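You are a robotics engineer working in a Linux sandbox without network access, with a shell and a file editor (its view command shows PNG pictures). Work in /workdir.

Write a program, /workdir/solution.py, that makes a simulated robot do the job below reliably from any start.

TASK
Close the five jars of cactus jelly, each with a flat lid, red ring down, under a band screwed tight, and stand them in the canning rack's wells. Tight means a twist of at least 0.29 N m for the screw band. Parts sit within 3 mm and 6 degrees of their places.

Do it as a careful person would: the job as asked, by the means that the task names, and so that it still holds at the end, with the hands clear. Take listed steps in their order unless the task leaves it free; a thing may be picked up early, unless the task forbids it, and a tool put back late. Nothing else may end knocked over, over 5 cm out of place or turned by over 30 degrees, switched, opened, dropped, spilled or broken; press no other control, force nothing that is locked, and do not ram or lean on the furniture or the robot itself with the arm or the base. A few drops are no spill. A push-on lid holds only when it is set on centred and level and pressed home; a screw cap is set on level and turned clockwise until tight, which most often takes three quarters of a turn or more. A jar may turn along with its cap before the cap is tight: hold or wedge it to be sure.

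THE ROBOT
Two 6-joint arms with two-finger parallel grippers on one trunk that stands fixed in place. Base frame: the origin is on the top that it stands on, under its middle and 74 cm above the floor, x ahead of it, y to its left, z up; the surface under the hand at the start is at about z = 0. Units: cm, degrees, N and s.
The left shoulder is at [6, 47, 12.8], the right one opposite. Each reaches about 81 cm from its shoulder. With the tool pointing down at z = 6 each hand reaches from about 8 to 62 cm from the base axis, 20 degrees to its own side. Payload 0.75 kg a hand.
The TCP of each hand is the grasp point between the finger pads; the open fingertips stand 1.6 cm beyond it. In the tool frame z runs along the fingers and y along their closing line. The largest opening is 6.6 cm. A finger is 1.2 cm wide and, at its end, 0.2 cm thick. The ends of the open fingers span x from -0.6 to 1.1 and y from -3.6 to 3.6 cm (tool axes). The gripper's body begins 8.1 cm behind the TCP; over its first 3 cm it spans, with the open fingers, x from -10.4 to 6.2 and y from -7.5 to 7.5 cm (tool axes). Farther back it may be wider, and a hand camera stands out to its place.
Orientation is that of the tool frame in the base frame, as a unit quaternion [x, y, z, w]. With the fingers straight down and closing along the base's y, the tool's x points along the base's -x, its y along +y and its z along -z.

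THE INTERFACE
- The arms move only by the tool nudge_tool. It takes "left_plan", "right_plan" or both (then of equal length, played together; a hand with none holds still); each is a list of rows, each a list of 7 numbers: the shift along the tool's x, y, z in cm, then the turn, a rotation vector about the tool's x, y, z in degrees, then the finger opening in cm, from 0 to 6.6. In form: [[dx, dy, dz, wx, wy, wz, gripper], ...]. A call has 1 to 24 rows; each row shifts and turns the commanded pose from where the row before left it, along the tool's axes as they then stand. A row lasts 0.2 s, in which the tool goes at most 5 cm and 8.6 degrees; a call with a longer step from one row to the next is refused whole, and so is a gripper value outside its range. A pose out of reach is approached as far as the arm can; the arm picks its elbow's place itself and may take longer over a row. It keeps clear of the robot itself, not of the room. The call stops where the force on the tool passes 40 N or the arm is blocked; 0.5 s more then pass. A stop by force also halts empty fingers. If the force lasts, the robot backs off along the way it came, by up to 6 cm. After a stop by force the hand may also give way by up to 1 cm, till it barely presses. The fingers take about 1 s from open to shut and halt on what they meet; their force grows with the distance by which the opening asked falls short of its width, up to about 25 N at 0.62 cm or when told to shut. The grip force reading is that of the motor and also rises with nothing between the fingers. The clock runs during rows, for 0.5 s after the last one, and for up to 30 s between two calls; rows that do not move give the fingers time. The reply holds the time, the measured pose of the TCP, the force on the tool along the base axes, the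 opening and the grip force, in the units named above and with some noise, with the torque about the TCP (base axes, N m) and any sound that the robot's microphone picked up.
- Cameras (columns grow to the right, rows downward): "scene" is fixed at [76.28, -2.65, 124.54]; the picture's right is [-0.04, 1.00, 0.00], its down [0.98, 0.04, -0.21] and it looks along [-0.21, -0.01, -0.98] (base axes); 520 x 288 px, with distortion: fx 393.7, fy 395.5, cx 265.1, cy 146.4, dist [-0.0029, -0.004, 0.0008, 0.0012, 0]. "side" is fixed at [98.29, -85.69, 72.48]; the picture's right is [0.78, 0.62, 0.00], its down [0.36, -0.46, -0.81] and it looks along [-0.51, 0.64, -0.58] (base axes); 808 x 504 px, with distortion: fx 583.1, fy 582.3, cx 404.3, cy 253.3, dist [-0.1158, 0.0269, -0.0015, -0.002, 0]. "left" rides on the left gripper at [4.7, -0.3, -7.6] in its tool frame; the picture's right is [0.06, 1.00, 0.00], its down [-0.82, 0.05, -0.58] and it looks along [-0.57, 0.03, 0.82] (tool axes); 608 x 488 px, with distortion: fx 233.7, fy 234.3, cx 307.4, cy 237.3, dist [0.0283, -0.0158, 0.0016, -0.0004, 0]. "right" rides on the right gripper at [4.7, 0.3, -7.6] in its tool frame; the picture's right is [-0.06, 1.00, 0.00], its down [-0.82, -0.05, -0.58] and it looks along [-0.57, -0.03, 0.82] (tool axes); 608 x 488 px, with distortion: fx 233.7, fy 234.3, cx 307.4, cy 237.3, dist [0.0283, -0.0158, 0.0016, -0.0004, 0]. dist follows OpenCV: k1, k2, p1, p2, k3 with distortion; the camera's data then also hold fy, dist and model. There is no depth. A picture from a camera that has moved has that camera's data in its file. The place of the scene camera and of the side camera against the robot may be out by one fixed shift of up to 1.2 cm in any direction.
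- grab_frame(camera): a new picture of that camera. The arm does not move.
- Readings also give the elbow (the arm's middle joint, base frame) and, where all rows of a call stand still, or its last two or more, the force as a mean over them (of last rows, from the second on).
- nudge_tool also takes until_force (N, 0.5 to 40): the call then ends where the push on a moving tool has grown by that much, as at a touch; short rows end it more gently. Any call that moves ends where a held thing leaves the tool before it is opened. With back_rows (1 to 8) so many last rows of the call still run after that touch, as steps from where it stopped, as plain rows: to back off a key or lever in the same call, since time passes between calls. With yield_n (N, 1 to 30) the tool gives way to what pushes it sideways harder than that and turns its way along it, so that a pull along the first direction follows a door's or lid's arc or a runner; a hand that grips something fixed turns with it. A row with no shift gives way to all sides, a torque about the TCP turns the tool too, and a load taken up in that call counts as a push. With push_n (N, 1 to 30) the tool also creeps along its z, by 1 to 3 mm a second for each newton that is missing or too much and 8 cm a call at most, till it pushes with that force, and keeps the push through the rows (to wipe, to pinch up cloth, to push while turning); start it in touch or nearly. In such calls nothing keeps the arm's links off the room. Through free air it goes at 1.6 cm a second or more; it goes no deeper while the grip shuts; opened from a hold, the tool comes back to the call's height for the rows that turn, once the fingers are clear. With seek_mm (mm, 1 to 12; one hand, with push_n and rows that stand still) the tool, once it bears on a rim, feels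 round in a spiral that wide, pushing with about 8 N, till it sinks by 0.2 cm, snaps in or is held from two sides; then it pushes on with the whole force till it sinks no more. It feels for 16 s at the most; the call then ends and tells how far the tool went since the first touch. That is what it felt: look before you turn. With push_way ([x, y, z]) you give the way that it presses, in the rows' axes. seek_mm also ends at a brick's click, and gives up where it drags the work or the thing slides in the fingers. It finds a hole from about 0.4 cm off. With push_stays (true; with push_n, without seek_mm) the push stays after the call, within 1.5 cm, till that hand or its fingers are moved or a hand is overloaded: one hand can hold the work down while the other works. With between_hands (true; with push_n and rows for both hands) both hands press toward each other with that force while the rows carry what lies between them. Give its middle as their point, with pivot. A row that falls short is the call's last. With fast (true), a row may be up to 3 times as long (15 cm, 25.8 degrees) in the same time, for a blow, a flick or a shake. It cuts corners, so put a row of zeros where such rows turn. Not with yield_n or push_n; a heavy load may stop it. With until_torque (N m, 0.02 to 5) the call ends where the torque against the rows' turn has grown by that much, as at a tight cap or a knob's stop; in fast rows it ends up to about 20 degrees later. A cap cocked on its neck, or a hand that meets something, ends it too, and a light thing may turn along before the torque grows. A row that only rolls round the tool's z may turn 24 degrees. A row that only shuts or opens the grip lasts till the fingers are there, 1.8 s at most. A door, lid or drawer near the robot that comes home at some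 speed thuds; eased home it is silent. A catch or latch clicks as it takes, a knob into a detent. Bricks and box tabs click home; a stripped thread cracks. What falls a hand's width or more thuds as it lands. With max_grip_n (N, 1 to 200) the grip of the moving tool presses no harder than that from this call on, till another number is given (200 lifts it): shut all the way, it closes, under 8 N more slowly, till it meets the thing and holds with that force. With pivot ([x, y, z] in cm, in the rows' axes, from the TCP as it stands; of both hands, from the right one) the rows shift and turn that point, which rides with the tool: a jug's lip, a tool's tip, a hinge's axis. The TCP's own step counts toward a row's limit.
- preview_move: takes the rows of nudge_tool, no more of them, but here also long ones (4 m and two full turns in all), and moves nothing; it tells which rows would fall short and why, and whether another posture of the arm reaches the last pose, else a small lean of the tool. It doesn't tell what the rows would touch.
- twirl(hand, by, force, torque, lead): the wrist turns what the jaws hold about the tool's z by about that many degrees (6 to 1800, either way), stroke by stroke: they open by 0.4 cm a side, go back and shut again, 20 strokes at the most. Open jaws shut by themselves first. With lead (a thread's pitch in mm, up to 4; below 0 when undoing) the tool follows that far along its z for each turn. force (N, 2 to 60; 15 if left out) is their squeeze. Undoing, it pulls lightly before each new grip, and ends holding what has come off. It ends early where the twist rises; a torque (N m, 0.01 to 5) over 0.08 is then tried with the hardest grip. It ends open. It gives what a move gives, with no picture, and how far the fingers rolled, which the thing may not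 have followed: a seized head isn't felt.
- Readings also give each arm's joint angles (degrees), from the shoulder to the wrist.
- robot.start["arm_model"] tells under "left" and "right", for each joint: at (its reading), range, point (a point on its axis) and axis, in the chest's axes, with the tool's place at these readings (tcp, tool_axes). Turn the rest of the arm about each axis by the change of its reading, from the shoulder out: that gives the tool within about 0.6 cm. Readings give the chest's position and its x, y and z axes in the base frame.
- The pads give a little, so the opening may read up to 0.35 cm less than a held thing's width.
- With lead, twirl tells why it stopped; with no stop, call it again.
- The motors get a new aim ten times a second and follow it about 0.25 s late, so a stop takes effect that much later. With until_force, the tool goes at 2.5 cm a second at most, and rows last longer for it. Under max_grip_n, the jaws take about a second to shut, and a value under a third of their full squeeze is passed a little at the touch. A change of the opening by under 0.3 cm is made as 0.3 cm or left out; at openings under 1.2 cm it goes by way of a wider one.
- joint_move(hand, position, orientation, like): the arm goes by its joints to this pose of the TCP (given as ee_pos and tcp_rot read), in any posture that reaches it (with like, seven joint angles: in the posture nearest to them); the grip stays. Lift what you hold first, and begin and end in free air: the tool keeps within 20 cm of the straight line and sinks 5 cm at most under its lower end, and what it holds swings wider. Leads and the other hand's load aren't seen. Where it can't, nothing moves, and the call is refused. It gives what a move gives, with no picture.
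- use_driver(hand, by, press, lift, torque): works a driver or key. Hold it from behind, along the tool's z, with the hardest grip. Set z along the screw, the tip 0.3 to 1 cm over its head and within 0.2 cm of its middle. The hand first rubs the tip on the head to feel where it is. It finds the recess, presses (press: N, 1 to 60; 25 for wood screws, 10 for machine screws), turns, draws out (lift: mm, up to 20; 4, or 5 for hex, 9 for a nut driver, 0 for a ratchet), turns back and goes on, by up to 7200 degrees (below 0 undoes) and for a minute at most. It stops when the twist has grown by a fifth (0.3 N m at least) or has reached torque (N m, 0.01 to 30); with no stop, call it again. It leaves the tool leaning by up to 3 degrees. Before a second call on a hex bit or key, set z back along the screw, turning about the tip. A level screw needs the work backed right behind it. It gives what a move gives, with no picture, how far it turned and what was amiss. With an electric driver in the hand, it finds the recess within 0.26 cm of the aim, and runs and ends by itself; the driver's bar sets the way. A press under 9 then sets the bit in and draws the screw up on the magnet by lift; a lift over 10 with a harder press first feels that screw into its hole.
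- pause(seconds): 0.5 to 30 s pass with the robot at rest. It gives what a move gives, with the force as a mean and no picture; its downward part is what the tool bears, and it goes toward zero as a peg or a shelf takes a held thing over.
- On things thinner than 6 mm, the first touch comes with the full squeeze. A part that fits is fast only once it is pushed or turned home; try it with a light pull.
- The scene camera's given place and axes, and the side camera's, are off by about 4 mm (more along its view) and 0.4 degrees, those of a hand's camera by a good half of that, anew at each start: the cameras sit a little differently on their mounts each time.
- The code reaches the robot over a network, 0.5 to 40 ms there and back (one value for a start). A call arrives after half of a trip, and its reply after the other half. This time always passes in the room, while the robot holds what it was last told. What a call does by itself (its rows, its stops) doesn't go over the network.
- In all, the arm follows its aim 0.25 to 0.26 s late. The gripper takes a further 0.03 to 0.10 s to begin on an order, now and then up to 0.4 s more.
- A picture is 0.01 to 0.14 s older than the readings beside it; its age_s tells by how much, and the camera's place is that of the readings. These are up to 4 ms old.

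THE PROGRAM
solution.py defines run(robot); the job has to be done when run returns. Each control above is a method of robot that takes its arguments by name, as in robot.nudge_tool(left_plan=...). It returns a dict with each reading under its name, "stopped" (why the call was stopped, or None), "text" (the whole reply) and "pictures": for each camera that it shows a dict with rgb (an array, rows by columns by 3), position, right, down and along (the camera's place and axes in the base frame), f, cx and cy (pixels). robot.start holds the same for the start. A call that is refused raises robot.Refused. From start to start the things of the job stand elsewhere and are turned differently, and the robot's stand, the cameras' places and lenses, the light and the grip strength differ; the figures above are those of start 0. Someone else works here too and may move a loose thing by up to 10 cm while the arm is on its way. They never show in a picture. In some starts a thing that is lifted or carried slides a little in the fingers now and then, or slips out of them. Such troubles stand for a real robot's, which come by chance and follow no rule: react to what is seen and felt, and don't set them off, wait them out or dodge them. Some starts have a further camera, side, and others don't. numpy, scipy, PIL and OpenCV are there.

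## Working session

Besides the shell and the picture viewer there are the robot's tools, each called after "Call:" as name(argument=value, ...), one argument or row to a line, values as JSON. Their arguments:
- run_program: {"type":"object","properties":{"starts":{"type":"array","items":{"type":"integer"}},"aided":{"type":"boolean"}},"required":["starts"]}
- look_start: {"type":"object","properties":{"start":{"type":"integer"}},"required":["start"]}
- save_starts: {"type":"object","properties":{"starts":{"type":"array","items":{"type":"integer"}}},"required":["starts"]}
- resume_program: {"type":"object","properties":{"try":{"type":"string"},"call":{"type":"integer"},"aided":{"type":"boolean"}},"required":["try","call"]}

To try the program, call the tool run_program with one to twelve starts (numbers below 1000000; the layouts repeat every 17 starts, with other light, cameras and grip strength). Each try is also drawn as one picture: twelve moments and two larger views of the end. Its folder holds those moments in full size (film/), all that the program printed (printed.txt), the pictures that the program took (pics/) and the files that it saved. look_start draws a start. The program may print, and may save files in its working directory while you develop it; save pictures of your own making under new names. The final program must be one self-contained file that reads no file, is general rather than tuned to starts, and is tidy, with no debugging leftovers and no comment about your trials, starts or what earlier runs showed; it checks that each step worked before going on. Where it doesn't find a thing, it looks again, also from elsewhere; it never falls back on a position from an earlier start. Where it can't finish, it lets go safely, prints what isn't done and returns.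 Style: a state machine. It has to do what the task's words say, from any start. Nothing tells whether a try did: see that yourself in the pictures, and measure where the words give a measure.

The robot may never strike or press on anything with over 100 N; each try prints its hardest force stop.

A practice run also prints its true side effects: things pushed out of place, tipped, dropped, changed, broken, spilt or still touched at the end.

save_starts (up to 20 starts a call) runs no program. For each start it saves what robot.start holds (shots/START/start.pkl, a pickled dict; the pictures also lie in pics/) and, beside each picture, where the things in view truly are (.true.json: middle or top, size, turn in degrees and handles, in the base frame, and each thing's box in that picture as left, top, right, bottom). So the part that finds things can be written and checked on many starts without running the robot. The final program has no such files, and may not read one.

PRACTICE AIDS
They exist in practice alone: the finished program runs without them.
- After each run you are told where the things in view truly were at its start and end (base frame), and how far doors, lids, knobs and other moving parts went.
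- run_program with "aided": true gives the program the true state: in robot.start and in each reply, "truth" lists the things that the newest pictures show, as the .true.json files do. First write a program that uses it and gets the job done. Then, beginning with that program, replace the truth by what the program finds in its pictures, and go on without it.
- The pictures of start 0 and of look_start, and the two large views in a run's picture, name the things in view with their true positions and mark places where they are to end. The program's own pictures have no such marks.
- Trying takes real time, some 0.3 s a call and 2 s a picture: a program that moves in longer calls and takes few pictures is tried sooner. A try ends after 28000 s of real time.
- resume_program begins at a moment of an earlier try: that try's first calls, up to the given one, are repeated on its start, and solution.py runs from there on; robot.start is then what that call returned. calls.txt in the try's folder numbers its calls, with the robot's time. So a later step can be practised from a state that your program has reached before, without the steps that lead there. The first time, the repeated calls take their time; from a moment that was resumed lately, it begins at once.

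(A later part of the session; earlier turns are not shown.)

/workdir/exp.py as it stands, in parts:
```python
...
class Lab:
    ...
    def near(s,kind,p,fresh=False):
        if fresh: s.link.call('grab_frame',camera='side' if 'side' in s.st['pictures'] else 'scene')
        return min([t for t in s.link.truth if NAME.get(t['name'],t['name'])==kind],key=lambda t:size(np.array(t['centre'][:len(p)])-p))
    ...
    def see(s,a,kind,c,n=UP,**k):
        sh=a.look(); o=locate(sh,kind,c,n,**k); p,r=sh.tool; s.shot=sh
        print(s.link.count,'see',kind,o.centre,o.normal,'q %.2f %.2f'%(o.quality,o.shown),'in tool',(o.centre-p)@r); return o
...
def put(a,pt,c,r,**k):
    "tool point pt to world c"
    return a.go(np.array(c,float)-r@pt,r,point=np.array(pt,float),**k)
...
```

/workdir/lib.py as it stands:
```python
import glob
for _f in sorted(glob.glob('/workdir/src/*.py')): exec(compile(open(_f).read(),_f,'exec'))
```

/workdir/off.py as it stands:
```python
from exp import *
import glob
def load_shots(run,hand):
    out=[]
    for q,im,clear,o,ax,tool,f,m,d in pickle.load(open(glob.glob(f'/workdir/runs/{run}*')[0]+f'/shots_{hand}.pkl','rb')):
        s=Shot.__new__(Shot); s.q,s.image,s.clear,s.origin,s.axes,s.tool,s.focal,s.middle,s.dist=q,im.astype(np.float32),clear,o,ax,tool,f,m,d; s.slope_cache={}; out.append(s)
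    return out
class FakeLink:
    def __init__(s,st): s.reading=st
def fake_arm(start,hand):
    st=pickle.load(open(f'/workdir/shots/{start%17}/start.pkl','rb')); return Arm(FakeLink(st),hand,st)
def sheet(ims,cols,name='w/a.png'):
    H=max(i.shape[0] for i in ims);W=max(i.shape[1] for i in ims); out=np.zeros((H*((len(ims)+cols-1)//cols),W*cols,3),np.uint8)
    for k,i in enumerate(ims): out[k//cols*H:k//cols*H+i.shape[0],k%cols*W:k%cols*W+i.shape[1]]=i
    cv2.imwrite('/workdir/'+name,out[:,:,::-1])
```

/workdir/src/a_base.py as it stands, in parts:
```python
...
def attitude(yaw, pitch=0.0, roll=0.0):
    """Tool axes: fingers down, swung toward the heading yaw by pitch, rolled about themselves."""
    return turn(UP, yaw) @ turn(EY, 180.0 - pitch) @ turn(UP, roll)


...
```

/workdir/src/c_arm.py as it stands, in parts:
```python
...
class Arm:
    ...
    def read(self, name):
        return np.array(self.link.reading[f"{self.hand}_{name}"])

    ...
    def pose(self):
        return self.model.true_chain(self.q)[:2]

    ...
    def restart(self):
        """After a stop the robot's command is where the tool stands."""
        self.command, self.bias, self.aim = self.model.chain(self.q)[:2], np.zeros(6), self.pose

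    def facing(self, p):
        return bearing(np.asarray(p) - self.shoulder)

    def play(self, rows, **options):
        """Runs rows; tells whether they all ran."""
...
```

Call:
resume_program(
  try="029_start0",
  call=140,
  aided=true,
)

```text
start 0: the program ran to its end; ended at 160 s after 51 calls; force stops 0; side effects: none; picture: runs/030_start0/film.png
truly, at the start (base frame, cm): canning rack middle [45.5, -4.0, 1.9], turned 92.0 degrees; jelly jar middle [60.8, -47.2, 5.8], turned -63.0 degrees; flat lid middle [59.2, 17.0, 2.4], turned 89.0 degrees; jelly jar middle [55.9, -27.6, 5.8], turned 163.0 degrees; flat lid middle [59.3, 27.4, 2.4], turned 89.0 degrees; jelly jar middle [45.8, -31.3, 5.8], turned 0.0 degrees; flat lid middle [59.4, 37.8, 2.4], turned 89.0 degrees; jelly jar middle [32.1, -56.2, 3.4], turned 2.0 degrees; flat lid middle [59.5, 48.2, 2.4], turned 89.0 degrees; jelly jar middle [35.0, -34.8, 5.8], turned -8.0 degrees; flat lid middle [48.2, 22.3, 2.4], turned 89.0 degrees; screw band middle [37.2, 17.2, 1.8], turned 89.0 degrees; screw band middle [35.6, 28.2, 1.8], turned -80.0 degrees; screw band middle [37.4, 38.0, 1.8], turned 89.0 degrees; screw band middle [32.9, 51.1, 1.5], turned 91.0 degrees; screw band middle [48.4, 44.2, 1.8], turned 45.0 degrees
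truly, at the end (base frame, cm): canning rack middle [45.5, -4.0, 1.9], turned 92.0 degrees; jelly jar middle [60.8, -47.2, 5.8], turned -63.0 degrees; flat lid middle [59.2, 17.0, 2.4], turned 90.0 degrees; jelly jar middle [55.9, -27.6, 5.8], turned 163.0 degrees; flat lid middle [36.9, 17.1, 10.6], turned 64.0 degrees; jelly jar middle [45.8, -31.3, 5.8], turned 0.0 degrees; flat lid middle [59.4, 37.8, 2.4], turned 90.0 degrees; jelly jar middle [32.1, -56.2, 3.4], turned 2.0 degrees; flat lid middle [59.5, 48.2, 2.4], turned 90.0 degrees; jelly jar middle [36.9, 17.0, 5.8], turned 47.0 degrees; flat lid middle [48.3, 22.3, 2.4], turned 90.0 degrees; screw band middle [48.1, 32.8, 1.8], turned 115.0 degrees; screw band middle [35.6, 28.2, 1.8], turned -80.0 degrees; screw band middle [36.9, 17.0, 10.4], turned 99.0 degrees; screw band middle [32.9, 51.1, 1.5], turned 91.0 degrees; screw band middle [48.5, 44.2, 1.8], turned 45.0 degrees
7.1, 5.8] 47.0 0 
2 tip [-0.39 -0.7   0.35] q7 89 F [-6.9  1.5 22.5] T [0.36 0.54 0.21] band [36.8, 17.1, 10.7] -1.0 0 lid 65.0 jar [36.8, 17.1, 5.8] 47.0 0 
3 tip [-0.36 -0.34  0.3 ] q7 65 F [-5.4  2.8 24.4] T [0.67 0.56 0.21] band [36.9, 17.1, 10.7] -30.0 0 lid 65.0 jar [36.9, 17.1, 5.8] 47.0 0 
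4 tip [0.12 0.01 0.22] q7 41 F [-4.2  4.1 23.3] T [0.83 0.31 0.16] band [36.9, 17.1, 10.6] -62.0 0 lid 65.0 jar [36.9, 17.1, 5.8] 47.0 0 
5 tip [ 0.23 -0.04  0.14] q7 17 F [-4.1  2.2 21.4] T [0.55 0.09 0.1 ] band [36.9, 17.1, 10.6] -88.0 0 lid 65.0 jar [36.9, 17.1, 5.8] 47.0 0 
6 tip [ 0.31 -0.3   0.14] q7 -7 F [-1.2  0.  18.2] T [-0.11  0.53  0.11] band [36.9, 17.0, 10.6] -108.0 0 lid 65.0 jar [36.9, 17.1, 5.8] 47.0 0 
7 tip [ 0.24 -0.44  0.12] q7 -30 F [-2.5 -0.1 22.6] T [0.02 0.82 0.13] band [36.9, 17.1, 10.5] -130.0 0 lid 64.0 jar [36.9, 17.1, 5.8] 47.0 0 
8 tip [ 0.04 -0.57  0.13] q7 -55 F [-2.5 -0.7 20.9] T [0.16 0.63 0.16] band [36.9, 17.1, 10.5] -152.0 0 lid 64.0 jar [36.9, 17.1, 5.8] 47.0 0 
9 tip [-0.1  -0.54  0.09] q7 -78 F [-4.4  0.6 24.6] T [0.35 0.63 0.22] band [36.9, 17.1, 10.5] -176.0 0 lid 64.0 jar [36.9, 17.1, 5.8] 47.0 0 
10 tip [-0.07 -0.34  0.04] q7 -103 F [-8.5  4.8 20.2] T [0.44 0.39 0.2 ] band [36.9, 17.1, 10.4] 157.0 0 lid 64.0 jar [36.9, 17.1, 5.8] 47.0 0 
11 tip [ 0.23 -0.21 -0.04] q7 -127 F [-5.   2.8 20.7] T [0.83 0.21 0.09] band [36.9, 17.1, 10.4] 127.0 0 lid 64.0 jar [36.9, 17.1, 5.8] 47.0 0 
12 tip [ 0.37 -0.28 -0.13] q7 -151 F [-4.8  2.8 16. ] T [ 0.46 -0.21  0.13] band [36.9, 17.1, 10.4] 100.0 0 lid 64.0 jar [36.9, 17.1, 5.8] 47.0 0 
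up tip [0.09 0.07 1.87] q7 -152 F [-1.5  0.2 -3.7] T [ 0.   -0.08  0.08] band [36.9, 17.0, 10.4] 99.0 0 lid 64.0 jar [36.9, 17.0, 5.8] 47.0 0 
t: 160.4
left_ee_pos: [36.79, 17.39, 14.81]
left_tcp_rot: [0.991, -0.137, -0.002, -0.004]
left_contact_force: [-1.5, 0.2, -3.7]
left_ft_torque: [0.0, -0.08, 0.08]
left_gripper_width: 6.21
left_finger_force: 0.1
left_joint angles: [44.0, 14.7, 0.0, 85.9, -0.2, 79.8, -151.7]
left_elbow: [15.62, 37.7, 40.29]
right_ee_pos: [37.16, -24.77, 24.5]
right_tcp_rot: [-0.274, 0.946, 0.067, 0.16]
right_contact_force: [-0.7, 0.7, -0.1]
right_ft_torque: [-0.01, 0.02, -0.01]
right_gripper_width: 6.6
right_finger_force: 0.1
right_joint angles: [34.7, -8.4, 0.0, 98.6, 1.6, 70.0, 2.0]
right_elbow: [7.19, -46.21, 43.4]
left joints allow a turn about the tool's z of: [20.0, -320.0]
chest position: [0.01, 0.02, 12.79]
chest axes: [[1.0, 0.0, 0.0], [0.0, 1.0, 0.0], [0.0, 0.0, 1.0]]
```

```bash
cd /workdir && head -16 runs/030_start0/printed.txt | cut -c1-220
```

```text
4 see band [36.83 17.24 11.75] [-0.02  0.01  1.  ] q 0.63 1.00 in tool [ 2.76 -0.    7.27]
[44.03 13.57 82.92  0.07 83.22 80.09]
[ 43.74  13.12  83.6    0.11  83.   159.82]
7 see band [36.94 17.1  11.52] [-0.02  0.03  1.  ] q 0.56 1.00 in tool [0.53 0.07 5.81]
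CALL 13
0.0 tip [ 0.12 -0.18  0.34] q7 160 F [ 2.1 -1.8 11.3] T [-0.02  0.35 -0.02] band [36.8, 17.1, 10.8] 58.0 0 lid 64.0 jar [36.8, 17.1, 5.8] 47.0 0 
-0.4 tip [ 0.14 -0.22  0.35] q7 160 F [ 1.2 -2.2 13.7] T [-0.01  0.46 -0.05] band [36.8, 17.1, 10.8] 59.0 0 lid 64.0 jar [36.8, 17.1, 5.8] 47.0 0 
-0.8 tip [ 0.18 -0.27  0.34] q7 160 F [ 0.6 -1.9 18.2] T [-0.1   0.56  0.01] band [36.8, 17.1, 10.8] 60.0 0 lid 64.0 jar [36.8, 17.1, 5.8] 47.0 0 
-1.2 tip [ 0.17 -0.31  0.34] q7 160 F [-4.6  5.2 18. ] T [-0.21  0.53 -0.12] band [36.8, 17.0, 10.8] 60.0 0 lid 65.0 jar [36.8, 17.1, 5.8] 47.0 0 
-1.6 tip [ 0.19 -0.4   0.32] q7 160 F [-1.6  1.2 24.8] T [-0.03  0.8  -0.06] band [36.8, 16.9, 10.8] 61.0 1 lid 65.0 jar [36.8, 17.0, 5.8] 47.0 1 
0 tip [ 0.16 -0.73  0.38] q7 137 F [ 0.5 -2.9 23.4] T [0.09 0.76 0.11] band [36.8, 17.1, 10.8] 45.0 0 lid 65.0 jar [36.8, 17.1, 5.8] 47.0 0 
1 tip [-0.13 -0.79  0.38] q7 113 F [-3.1 -0.1 24.2] T [0.03 0.77 0.16] band [36.8, 17.1, 10.7] 23.0 0 lid 65.0 jar [36.8, 17.1, 5.8] 47.0 0 
2 tip [-0.39 -0.7   0.35] q7 89 F [-6.9  1.5 22.5] T [0.36 0.54 0.21] band [36.8, 17.1, 10.7] -1.0 0 lid 65.0 jar [36.8, 17.1, 5.8] 47.0 0 
3 tip [-0.36 -0.34  0.3 ] q7 65 F [-5.4  2.8 24.4] T [0.67 0.56 0.21] band [36.9, 17.1, 10.7] -30.0 0 lid 65.0 jar [36.9, 17.1, 5.8] 47.0 0 
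4 tip [0.12 0.01 0.22] q7 41 F [-4.2  4.1 23.3] T [0.83 0.31 0.16] band [36.9, 17.1, 10.6] -62.0 0 lid 65.0 jar [36.9, 17.1, 5.8] 47.0 0 
5 tip [ 0.23 -0.04  0.14] q7 17 F [-4.1  2.2 21.4] T [0.55 0.09 0.1 ] band [36.9, 17.1, 10.6] -88.0 0 lid 65.0 jar [36.9, 17.1, 5.8] 47.0 0 
```

```bash
cd /workdir && cat > solution.py <<'EOF'
import sys; sys.path.insert(0,'/workdir')
from exp import *
def run(robot):
    b=Lab(robot,saved=True); a=b.L; a.opening=6.2
    c=np.array([36.9,17.2,11.4]); yaw=a.facing(c); TIP=np.array([0,0,TIP_Z])
    for roll in (80,0,-80,-160): put(a,TIP,c+4*UP,attitude(yaw,0,roll))
    r=a.aim[1]; c=b.see(a,'band',c,reach=1).centre
    put(a,TIP,c+.8*UP,r,exact=.05); print('CALL',b.link.count)
    def say(tag):
        p,R=a.pose; t=b.near('band',c,True); j=b.near('jar',c[:2]); l=b.near('lid',c)
        print(tag,'tip',p+R@TIP-c,'z',R[:2,2],'q7 %.0f'%a.q[5],'F',a.read('contact_force'),'T',a.read('ft_torque'),'band',t['centre'][2],t['yaw'],t['tilt'],'jar',j['centre'][:2],j['yaw'],j['tilt'],[(k,v) for k,v in b.link.reading.items() if 'sound' in k or 'hear' in k] or '')
    for d in np.arange(-.8,-3.5,-.6):
        put(a,TIP,c+d*UP,r,step=.3,learn=False); say('%.1f'%d)
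        if a.read('contact_force')[2]>26: break
    for k in range(15):
        a.play([[0,0,0,0,0,10,6.2]]*2); say(k)
    a.restart(); a.go(a.pose[0]+4*UP); say('up')
EOF
```

```text
(no output)
```

Call:
resume_program(
  try="030_start0",
  call=191,
  aided=true,
)

```text
start 0: the program ran to its end; ended at 203 s after 52 calls; force stops 0; side effects: none; picture: runs/031_start0/film.png
truly, at the start (base frame, cm): canning rack middle [45.5, -4.0, 1.9], turned 92.0 degrees; jelly jar middle [60.8, -47.2, 5.8], turned -63.0 degrees; flat lid middle [59.2, 17.0, 2.4], turned 89.0 degrees; jelly jar middle [55.9, -27.6, 5.8], turned 163.0 degrees; flat lid middle [59.3, 27.4, 2.4], turned 89.0 degrees; jelly jar middle [45.8, -31.3, 5.8], turned 0.0 degrees; flat lid middle [59.4, 37.8, 2.4], turned 89.0 degrees; jelly jar middle [32.1, -56.2, 3.4], turned 2.0 degrees; flat lid middle [59.5, 48.2, 2.4], turned 89.0 degrees; jelly jar middle [35.0, -34.8, 5.8], turned -8.0 degrees; flat lid middle [48.2, 22.3, 2.4], turned 89.0 degrees; screw band middle [37.2, 17.2, 1.8], turned 89.0 degrees; screw band middle [35.6, 28.2, 1.8], turned -80.0 degrees; screw band middle [37.4, 38.0, 1.8], turned 89.0 degrees; screw band middle [32.9, 51.1, 1.5], turned 91.0 degrees; screw band middle [48.4, 44.2, 1.8], turned 45.0 degrees
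truly, at the end (base frame, cm): canning rack middle [45.5, -4.0, 1.9], turned 92.0 degrees; jelly jar middle [60.8, -47.2, 5.8], turned -63.0 degrees; flat lid middle [59.2, 17.0, 2.4], turned 90.0 degrees; jelly jar middle [55.9, -27.6, 5.8], turned 163.0 degrees; flat lid middle [36.6, 16.8, 10.6], turned 33.0 degrees; jelly jar middle [45.8, -31.3, 5.8], turned 0.0 degrees; flat lid middle [59.4, 37.8, 2.4], turned 90.0 degrees; jelly jar middle [32.1, -56.2, 3.4], turned 2.0 degrees; flat lid middle [59.5, 48.2, 2.4], turned 90.0 degrees; jelly jar middle [36.6, 16.8, 5.8], turned 16.0 degrees; flat lid middle [48.3, 22.3, 2.4], turned 90.0 degrees; screw band middle [48.1, 32.8, 1.8], turned 115.0 degrees; screw band middle [35.6, 28.2, 1.8], turned -80.0 degrees; screw band middle [36.6, 16.8, 10.2], turned -70.0 degrees; screw band middle [32.9, 51.1, 1.5], turned 91.0 degrees; screw band middle [48.5, 44.2, 1.8], turned 45.0 degrees
 
-1.4 tip [ 0.24 -0.41  0.02] z [ 0.02 -0.03] q7 160 F [-2.   1.4 18.1] T [-0.14  0.53 -0.14] band 10.4 106.0 0 jar [36.9, 17.0] 47.0 0 
-2.0 tip [ 0.32 -0.64  0.02] z [ 0.03 -0.04] q7 160 F [ 0.1 -1.3 25.1] T [-0.14  0.76 -0.12] band 10.4 109.0 0 jar [36.9, 17.0] 47.0 0 
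-2.6 tip [ 0.46 -0.83  0.04] z [ 0.04 -0.05] q7 160 F [ 1.  -0.5 29. ] T [-0.26  0.94 -0.2 ] band 10.4 113.0 1 jar [36.9, 17.0] 47.0 1 
0 tip [ 0.34 -1.14  0.08] z [ 0.04 -0.06] q7 141 F [-3.1  1.2 26.5] T [-0.22  0.89  0.21] band 10.4 100.0 0 jar [36.9, 17.0] 47.0 0 
1 tip [-0.   -1.36  0.1 ] z [ 0.04 -0.06] q7 122 F [-0.9 -3.6 32. ] T [0.12 0.94 0.18] band 10.3 83.0 0 jar [36.9, 17.0] 47.0 0 
2 tip [-0.46 -1.48  0.12] z [ 0.03 -0.06] q7 101 F [-6.8 -0.6 30.9] T [0.49 0.87 0.17] band 10.3 66.0 0 jar [36.9, 17.0] 47.0 0 
3 tip [-0.91 -1.53  0.09] z [ 0.02 -0.05] q7 82 F [-8.6 -0.3 34.8] T [0.75 0.76 0.32] band 10.3 51.0 0 jar [36.9, 17.0] 47.0 0 
4 tip [-0.87 -0.84  0.03] z [ 0.02 -0.03] q7 62 F [-6.9  0.9 35.1] T [1.25 0.92 0.35] band 10.2 22.0 0 jar [37.0, 17.0] 47.0 0 
5 tip [ 0.43 -0.1  -0.06] z [ 0.04 -0.03] q7 41 F [-4.7  3.1 28.9] T [1.03 0.33 0.16] band 10.2 -23.0 0 jar [37.0, 17.0] 47.0 0 
6 tip [ 0.38 -0.04 -0.14] z [ 0.04 -0.03] q7 22 F [-9.6  6.2 27.5] T [ 0.7  -0.16  0.42] band 10.2 -41.0 1 jar [37.0, 17.2] 44.0 1 
7 tip [ 0.7  -0.18 -0.16] z [ 0.05 -0.04] q7 1 F [-4.   3.7 25. ] T [0.11 0.31 0.36] band 10.2 -50.0 0 jar [37.1, 17.5] 35.0 0 
8 tip [ 0.61 -0.9  -0.08] z [ 0.05 -0.06] q7 -18 F [-3.  -0.2 22.2] T [-0.33  0.45  0.3 ] band 10.2 -55.0 1 jar [37.0, 17.3] 30.0 1 
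9 tip [ 0.13 -1.53  0.01] z [ 0.04 -0.07] q7 -38 F [-2.3 -5.1 22.3] T [-0.04  0.52  0.35] band 10.3 -61.0 3 jar [36.8, 17.2] 24.0 3 
10 tip [-0.53 -2.08  0.06] z [ 0.03 -0.07] q7 -58 F [-6.3 -5.4 29.7] T [0.16 0.87 0.43] band 10.4 -64.0 5 jar [36.6, 17.2] 22.0 4 
11 tip [-0.92 -2.52  0.14] z [ 0.03 -0.08] q7 -78 F [-5.8 -7.6 28.9] T [0.34 0.9  0.45] band 10.3 -65.0 4 jar [36.7, 17.3] 20.0 4 
12 tip [-0.32 -1.83 -0.11] z [ 0.03 -0.06] q7 -98 F [-3.9 -7.  27.8] T [0.69 0.55 0.37] band 10.3 -66.0 3 jar [36.8, 17.2] 19.0 3 
13 tip [-0.81 -2.22 -0.15] z [ 0.03 -0.06] q7 -118 F [-4.4 -8.4 27.9] T [0.64 0.24 0.44] band 10.2 -67.0 1 jar [36.8, 17.0] 19.0 1 
14 tip [-1.11 -2.14 -0.19] z [ 0.02 -0.05] q7 -138 F [-9.3 -3.2 28.1] T [0.69 0.09 0.49] band 10.2 -67.0 1 jar [36.9, 17.0] 18.0 1 
up tip [ 0.24 -0.01  1.32] z [-0.  0.] q7 -139 F [-3.8  3.5 -3.2] T [-0.08  0.05  0.02] band 10.2 -70.0 0 jar [36.6, 16.8] 16.0 0
```

```bash
cd /workdir && head -12 runs/031_start0/printed.txt | cut -c1-220
```

```text
6 see band [37.03 17.06 11.4 ] [ 0.01 -0.01  1.  ] q 0.76 1.00 in tool [0.5  0.03 5.52]
CALL 12
-0.8 tip [ 0.12 -0.19  0.  ] z [ 0.01 -0.01] q7 160 F [-0.1 -1.4 13.1] T [-0.03  0.48 -0.01] band 10.4 101.0 0 jar [36.9, 17.0] 47.0 0 
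-1.4 tip [ 0.24 -0.41  0.02] z [ 0.02 -0.03] q7 160 F [-2.   1.4 18.1] T [-0.14  0.53 -0.14] band 10.4 106.0 0 jar [36.9, 17.0] 47.0 0 
-2.0 tip [ 0.32 -0.64  0.02] z [ 0.03 -0.04] q7 160 F [ 0.1 -1.3 25.1] T [-0.14  0.76 -0.12] band 10.4 109.0 0 jar [36.9, 17.0] 47.0 0 
-2.6 tip [ 0.46 -0.83  0.04] z [ 0.04 -0.05] q7 160 F [ 1.  -0.5 29. ] T [-0.26  0.94 -0.2 ] band 10.4 113.0 1 jar [36.9, 17.0] 47.0 1 
0 tip [ 0.34 -1.14  0.08] z [ 0.04 -0.06] q7 141 F [-3.1  1.2 26.5] T [-0.22  0.89  0.21] band 10.4 100.0 0 jar [36.9, 17.0] 47.0 0 
1 tip [-0.   -1.36  0.1 ] z [ 0.04 -0.06] q7 122 F [-0.9 -3.6 32. ] T [0.12 0.94 0.18] band 10.3 83.0 0 jar [36.9, 17.0] 47.0 0 
2 tip [-0.46 -1.48  0.12] z [ 0.03 -0.06] q7 101 F [-6.8 -0.6 30.9] T [0.49 0.87 0.17] band 10.3 66.0 0 jar [36.9, 17.0] 47.0 0 
3 tip [-0.91 -1.53  0.09] z [ 0.02 -0.05] q7 82 F [-8.6 -0.3 34.8] T [0.75 0.76 0.32] band 10.3 51.0 0 jar [36.9, 17.0] 47.0 0 
4 tip [-0.87 -0.84  0.03] z [ 0.02 -0.03] q7 62 F [-6.9  0.9 35.1] T [1.25 0.92 0.35] band 10.2 22.0 0 jar [37.0, 17.0] 47.0 0 
5 tip [ 0.43 -0.1  -0.06] z [ 0.04 -0.03] q7 41 F [-4.7  3.1 28.9] T [1.03 0.33 0.16] band 10.2 -23.0 0 jar [37.0, 17.0] 47.0 0 
```

```bash
cd /workdir && ls && wc -l src/*.py exp.py lib.py off.py && cat src/a_base.py src/c_arm.py
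```

```text
__pycache__
an1.py
an2.py
an3.py
an4.py
an5.py
an6.py
ctl.py
dev.py
exp.py
kin.py
lib.py
mont.py
off.py
pics
plot.py
runs
shots
solution.py
src
start0
t1.py
t2.py
t3.py
t4.py
t5.py
t6.py
t7.py
t8.py
t9.py
vis.py
w
   81 src/a_base.py
  298 src/b_vision.py
  270 src/c_arm.py
   52 src/d_find.py
  105 exp.py
    2 lib.py
   15 off.py
  823 total
import itertools

import cv2
import numpy as np
from scipy.optimize import least_squares
from scipy.spatial.transform import Rotation

RADIAN = np.pi / 180
UP = np.array([0.0, 0.0, 1.0])
EX, EY = np.array([1.0, 0.0, 0.0]), np.array([0.0, 1.0, 0.0])


# ---------------------------------------------------------------- geometry

def unit(v):
    return v / np.maximum(np.linalg.norm(v, axis=-1, keepdims=True), 1e-9)


def size(v):
    return float(np.linalg.norm(v))


def cross(a, b):
    return a[..., [1, 2, 0]] * b[..., [2, 0, 1]] - a[..., [2, 0, 1]] * b[..., [1, 2, 0]]


def turn(axis, degrees):
    x, y, z = axis
    skew = np.array([[0, -z, y], [z, 0, -x], [-y, x, 0]], float)
    a = np.radians(degrees)
    return np.eye(3) + np.sin(a) * skew + (1 - np.cos(a)) * skew @ skew


def to_matrix(vector):
    return turn(unit(np.asarray(vector, float)), size(vector))


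def to_vector(matrix):
    return Rotation.from_matrix(matrix).as_rotvec(degrees=True)


def angle_between(a, b):
    return float(np.degrees(np.arctan2(size(cross(a, b)), np.dot(a, b))))


def swing(a, b):
    """The shortest rotation that takes direction a to direction b."""
    return turn(unit(cross(a, b)), angle_between(a, b))


def heading(degrees):
    return turn(UP, degrees)[:, 0]


def bearing(v):
    return float(np.degrees(np.arctan2(v[1], v[0])))


def wrap(degrees):
    return (degrees + 180.0) % 360.0 - 180.0


def at_height(p, z):
    return np.array([p[0], p[1], z], float)


def apart(a, b):
    """Distance seen from above."""
    return size(np.asarray(a)[:2] - np.asarray(b)[:2])


def attitude(yaw, pitch=0.0, roll=0.0):
    """Tool axes: fingers down, swung toward the heading yaw by pitch, rolled about themselves."""
    return turn(UP, yaw) @ turn(EY, 180.0 - pitch) @ turn(UP, roll)


def spokes(normal, count):
    a = unit(cross(normal, EY if abs(normal[1]) < 0.9 else EX))
    t = np.linspace(0, 2 * np.pi, count, endpoint=False)[:, None]
    return np.cos(t) * a + np.sin(t) * cross(normal, a)



# ---------------------------------------------------------------- the arms

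OPEN = 6.6
JOINTS = [0, 1, 3, 4, 5, 6]
BACKLASH = np.array([0.25, 0.65, 0.45, 0.1, 0.1, 0.33])
# How far off the readings may be: joint zeros (degrees), the arm's foot, the tool's place (cm) and its turn.
ERROR_SPREAD = np.array([0.01, 1.0, 1.0, 3.0, 3.0, 3.0, 0.01, 0.01, 0.5, 0.3, 0.3, 0.3, 0.4, 0.4, 0.4])


class Trouble(Exception):
    """A step did not work as it should."""


class Link:
    """The robot and its newest readings."""

    def __init__(self, robot):
        self.robot, self.reading = robot, robot.start
        self.count = 0  # DEV
        self.truth = robot.start.get("truth")  # DEV

    def call(self, name, **arguments):
        self.count += 1  # DEV
        try:
            reply = getattr(self.robot, name)(**arguments)
        except self.robot.Refused as refusal:
            raise Trouble(f"the robot refused a call ({refusal})") from refusal
        if "left_ee_pos" in reply:
            self.reading = reply
        self.truth = reply.get("truth") or self.truth  # DEV
        return reply


class Linkage:
    """An arm's kinematics, and the errors of its readings as far as its camera has shown them."""

    def __init__(self, start, hand):
        model, chest, origin = start["arm_model"][hand], np.array(start["chest axes"]).T, start["chest position"]
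        self.zero, self.limits = np.array(model["at"])[JOINTS], np.array(model["range"])[JOINTS]
        self.points = np.array(model["point"])[JOINTS] @ chest.T + origin
        self.axes = unit(np.array(model["axis"])[JOINTS] @ chest.T)
        u, _, v = np.linalg.svd(chest @ np.array(model["tool_axes"]).T)
        self.tool = chest @ model["tcp"] + origin, u @ v
        self.error = np.zeros(len(ERROR_SPREAD))
        self.sightings = []

    def chain(self, q):
        """The tool's pose as it is read at these angles, and each joint's place and axis."""
        rotation, shift, points, axes = np.eye(3), np.zeros(3), [], []
        for point, axis, angle in zip(self.points, self.axes, q - self.zero):
            points.append(rotation @ point + shift)
            axes.append(rotation @ axis)
            joint = turn(axis, angle)
            rotation, shift = rotation @ joint, shift + rotation @ (point - joint @ point)
        return rotation @ self.tool[0] + shift, rotation @ self.tool[1], np.array(points), np.array(axes)

    def true_chain(self, q):
        p, r, points, axes = self.chain(q + self.error[:6])
        foot, shift, twist = self.error[6:].reshape(3, 3)
        return p + foot + r @ shift, r @ to_matrix(twist), points + foot, axes

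    @staticmethod
    def jacobian(point, points, axes):
        return np.vstack([cross(axes, point - points).T * RADIAN, axes.T])

    def angles(self, reading, hand):
        """The joint angles, refined by the finer readings of the tool and the elbow."""
        rough = np.array(reading[hand + "_joint angles"])[JOINTS]
        p, r, points, axes = self.chain(rough)
        elbow = self.jacobian(points[2], points, axes)[:3] * [1, 1, 0, 0, 0, 0]
        seen = Rotation.from_quat(reading[hand + "_tcp_rot"]).as_matrix()
        misfit = np.r_[reading[hand + "_ee_pos"] - p, to_vector(seen @ r.T), reading[hand + "_elbow"] - points[2]]
        weight = 1 / np.repeat([0.01, 0.04, 0.015, 0.04, 0.04], 3)
        rows = np.vstack([self.jacobian(p, points, axes), elbow, np.eye(6)]) * weight[:, None]
        return rough + np.linalg.lstsq(rows, np.r_[misfit, np.zeros(6)] * weight, rcond=None)[0]

    def solve(self, p, r, q, point=np.zeros(3)):
        """Angles near q for a true pose, and the miss. With a straight wrist it may turn round the tool's point."""
        q, goal = np.array(q, float), p + r @ point
        weight = np.array([50, 50, 50, 5, 5, 0.5])
        for _ in range(40):
            at, axes_now, points, axes = self.true_chain(q)
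            at = at + axes_now @ point
            misfit = np.r_[goal - at, to_vector(r @ axes_now.T)]
            calm = np.eye(6)[3] * max(np.cos(q[4] * RADIAN), 0) ** 16 / 6
            rows = np.vstack([self.jacobian(at, points, axes) * weight[:, None], calm, 0.02 * np.eye(6)])
            step = np.linalg.lstsq(rows, np.r_[misfit * weight, -calm @ q, np.zeros(6)], rcond=None)[0]
            q = np.clip(q + step / max(1, np.abs(step).max() / 15), *(self.limits + [3, -3]).T)
            if np.abs(step).max() < 0.005:
                break
        return q, size(misfit * [1, 1, 1, 0.1, 0.1, 0.02])

    def calibrate(self):
        """Finds the errors under which all sightings of each part agree, with level tops at their usual heights."""
        heights = dict(sighting[1:3] for sighting in self.sightings)
        keys, count, places = list(heights), len(self.error), {}
        for slack in (10.0, 4.0, 2.0, 2.0, 2.0):
            chains = {q: self.true_chain(np.array(q)) for q in {sighting[0] for sighting in self.sightings}}
            basis, rows, misfits = np.eye(count + 3 * len(keys)), [], []
            for q, key, _, eye, centre, normal in self.sightings:
                p, r, points, axes = chains[q]
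                at, up, sight, column = p + r @ centre, r @ normal, r @ (centre - eye), count + 3 * keys.index(key)
                row, weight = np.zeros((5, len(basis))), np.eye(5) / 0.05
                row[:3, :count] = np.c_[self.jacobian(at, points, axes)[:3], np.eye(3), r, cross(r.T, at - p).T * RADIAN]
                row[3:, :count] = np.c_[cross(axes, up).T, np.zeros((3, 6)), cross(r.T, up).T][:2] * RADIAN
                row[:3, column:column + 3] = -np.eye(3)
                far = max(size(sight), 15)
                weight[:3, :3] = np.vstack([spokes(unit(sight), 4)[:2] / (0.0025 * far), unit(sight) / (0.0007 * far ** 2)])
                rows.append(weight @ row)
                misfits.append(weight @ np.r_[places.setdefault(key, at) - at, -up[:2]])
            rows = np.vstack([*rows, basis[count + 2::3] / 0.1])
            misfits = np.concatenate([*misfits, [(heights[key] - places[key][2]) / 0.1 for key in keys]])
            weighted, prior = rows.T / (1 + (misfits / slack) ** 2), basis[:count] / ERROR_SPREAD[:, None]
            step = np.linalg.solve(weighted @ rows + prior.T @ prior, weighted @ misfits - prior.T @ (self.error / ERROR_SPREAD))
            self.error = self.error + step[:count]
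            places = {key: places[key] + shift for key, shift in zip(keys, step[count:].reshape(-1, 3))}
        self.fitness = np.median(np.abs(misfits[:5 * len(self.sightings)].reshape(-1, 5)), 0)  # DEV
        return places


class Arm:
    """Moves one hand by true poses, making up for the joints' friction, and takes its pictures."""

    def __init__(self, link, hand, start):
        self.link, self.hand, self.model = link, hand, Linkage(start, hand)
        self.shoulder, self.opening = self.model.points[1], OPEN
        self.known, self.camera_errors = (None, None), []
        self.restart()
        p, r = self.model.chain(self.model.angles(start, hand))[:2]
        mounted = Shot(start["pictures"][hand])
        mounted.move(-r.T @ p, r.T)
        self.mount = mounted.origin, mounted.axes

    def read(self, name):
        return np.array(self.link.reading[f"{self.hand}_{name}"])

    @property
    def q(self):
        if self.known[0] is not self.link.reading:
            self.known = self.link.reading, self.model.angles(self.link.reading, self.hand)
        return self.known[1]

    @property
    def pose(self):
        return self.model.true_chain(self.q)[:2]

    @property
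    def width(self):
        return float(self.read("gripper_width"))

    def restart(self):
        """After a stop the robot's command is where the tool stands."""
        self.command, self.bias, self.aim = self.model.chain(self.q)[:2], np.zeros(6), self.pose

    def facing(self, p):
        return bearing(np.asarray(p) - self.shoulder)

    def play(self, rows, **options):
        """Runs rows; tells whether they all ran."""
        for first in range(0, len(rows), 24):
            plan = [[float(v) for v in row] for row in rows[first:first + 24]]
            reply = self.link.call("nudge_tool", **{self.hand + "_plan": plan}, **options)
            if reply["stopped"] or any("reach" in name or "short" in name for name in reply):
                print("  !", self.link.count, reply["stopped"], {k: v for k, v in reply.items() if "reach" in k or "short" in k})  # DEV
                self.restart()
                return False
        return True

    def send(self, commands, **options):
        """Commands one set of joint angles after the other."""
        rows = []
        for command in commands:
            (p0, r0), (p, r) = self.command, self.model.chain(command)[:2]
            spin = to_vector(r0.T @ r)
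            n = int(max(1, np.ceil(size(p - p0) / 4.9), np.ceil(size(spin) / 8.5)))
            rows += [[*((r0 @ to_matrix(spin * i / n)).T @ (p - p0) / n), *(spin / n), self.opening] for i in range(n)]
            self.command = p, r
        return self.play(rows, **options)

    def track(self, path, learn=True, **options):
        """Follows joint angles; each joint is led by its backlash, in the way that it is moving."""
        path = np.vstack([self.q, path])
        ways = np.clip(np.diff(path, axis=0) * (len(path) - 1) / 0.06, -1, 1)
        commands = path + self.bias + BACKLASH * np.vstack([ways[0], ways])
        if not self.send(commands[int(len(ways) == 1):], **options):
            return False
        if learn:
            miss = path[-1] - self.q
            self.bias = np.clip(self.bias + (abs(ways[-1]) > 0.9) * np.where(abs(miss) > 0.25, 0.8, 0.5) * miss, -2.5, 2.5)
        return True

    def line(self, p, r, start=None, step=3.0, spin_step=7.0, point=np.zeros(3)):
        """Joint angles that take the tool's point along a straight line; None if out of reach."""
        q = self.q if start is None else start
        p0, r0 = self.model.true_chain(q)[:2]
        spin, first, last = to_vector(r0.T @ r), p0 + r0 @ point, p + r @ point
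        n, path = int(max(1, np.ceil(size(last - first) / step), np.ceil(size(spin) / spin_step))), []
        for share in np.arange(1, n + 1) / n:
            axes = r0 @ to_matrix(spin * share)
            q, miss = self.model.solve(first + share * (last - first) - axes @ point, axes, q, point)
            if miss > (0.3 if share == 1 else 2.0):
                return None
            path.append(q)
        return path

    def go(self, p, r=None, exact=None, step=3.0, spin_step=7.0, point=np.zeros(3), **options):
        """Moves in a straight line, and to within exact cm if that is given; tells whether nothing stopped it."""
        p, r = np.array(p, float), self.aim[1] if r is None else r
        path = self.line(p, r, None, step, spin_step, point)
        if path is None:
            raise Trouble(f"the {self.hand} hand does not reach {p.round()}")
        done = self.track(path, **options)
        self.aim = p, r
        return done and (exact is None or self.settle(exact, point))

    def shift(self, by, **options):
        return self.go(self.aim[0] + by, **options)

    def settle(self, exact, point=np.zeros(3), tries=5):
        """Trims the pose with as few joints as will do, since each joint that moves lands a little off."""
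        weight = 1 / np.repeat([0.03, 0.4], 3)
        for _ in range(tries):
            p, r, points, axes = self.model.true_chain(self.q)
            goal_p, goal_r = self.model.true_chain(self.model.solve(*self.aim, self.q, point)[0])[:2]
            misfit = np.r_[goal_p + goal_r @ point - p - r @ point, to_vector(goal_r @ r.T)]
            if size(misfit[:3]) < exact and size(misfit[3:]) < 1:
                break
            choices = []
            for base, shoulder, elbow, roll in itertools.product((0, 1), repeat=4):
                rows = self.model.jacobian(p + r @ point, points, axes) * weight[:, None] * [base, shoulder, elbow, 1, 1, roll]
                step = np.linalg.solve(rows.T @ rows + 0.3 * np.eye(6), rows.T @ (misfit * weight))
                cost = size(rows @ step - misfit * weight) ** 2 + size(0.08 * rows) ** 2 + 0.3 * step @ step
                choices.append((cost, step))
            if not self.track([self.q + min(choices, key=lambda choice: choice[0])[1]]):
                return False
        return True

    def fingers(self, opening, **options):
        self.opening = float(np.clip(opening, 0, OPEN))
        self.play([[0, 0, 0, 0, 0, 0, self.opening]], **options)
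        return self.width

    def look(self, study_fingers=False):
        """A picture of the hand camera, placed in the true frame."""
        shot = Shot(self.link.call("grab_frame", camera=self.hand)["pictures"][self.hand])
        r = shot.axes.T @ self.mount[1]
        p, (at, axes_now, points, axes) = shot.origin - r @ self.mount[0], self.model.chain(self.q)
        rows, drift = self.model.jacobian(at, points, axes), np.r_[p - at, to_vector(r @ axes_now.T)]
        shot.q = self.q + np.linalg.solve(rows.T @ rows + 0.01 * np.eye(6), rows.T @ drift)
        shot.origin, shot.axes = self.mount
        if study_fingers:
            self.camera_errors.append(camera_error(shot, self.width, np.zeros(3)))
        best = sorted(self.camera_errors, key=lambda error: -error[1])[:5]
        shot.origin = shot.origin + (np.median([error[0] for error in best], 0) if best else 0)
        shot.hide_fingers(np.zeros(3), np.eye(3), self.width)
        shot.tool = np.zeros(3), np.eye(3)
        self.place(shot)
        return shot

    def place(self, shot):
        """Puts a shot where the newest calibration has it."""
        (p0, r0), (p, r) = shot.tool, self.model.true_chain(shot.q)[:2]
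        shot.move(p - r @ r0.T @ p0, r @ r0.T)
        shot.tool = p, r

    def note(self, shot, key, height, seen):
        p, r = shot.tool
        self.model.sightings.append((tuple(shot.q), key, height, (shot.origin - p) @ r, (seen.centre - p) @ r, seen.normal @ r))
```

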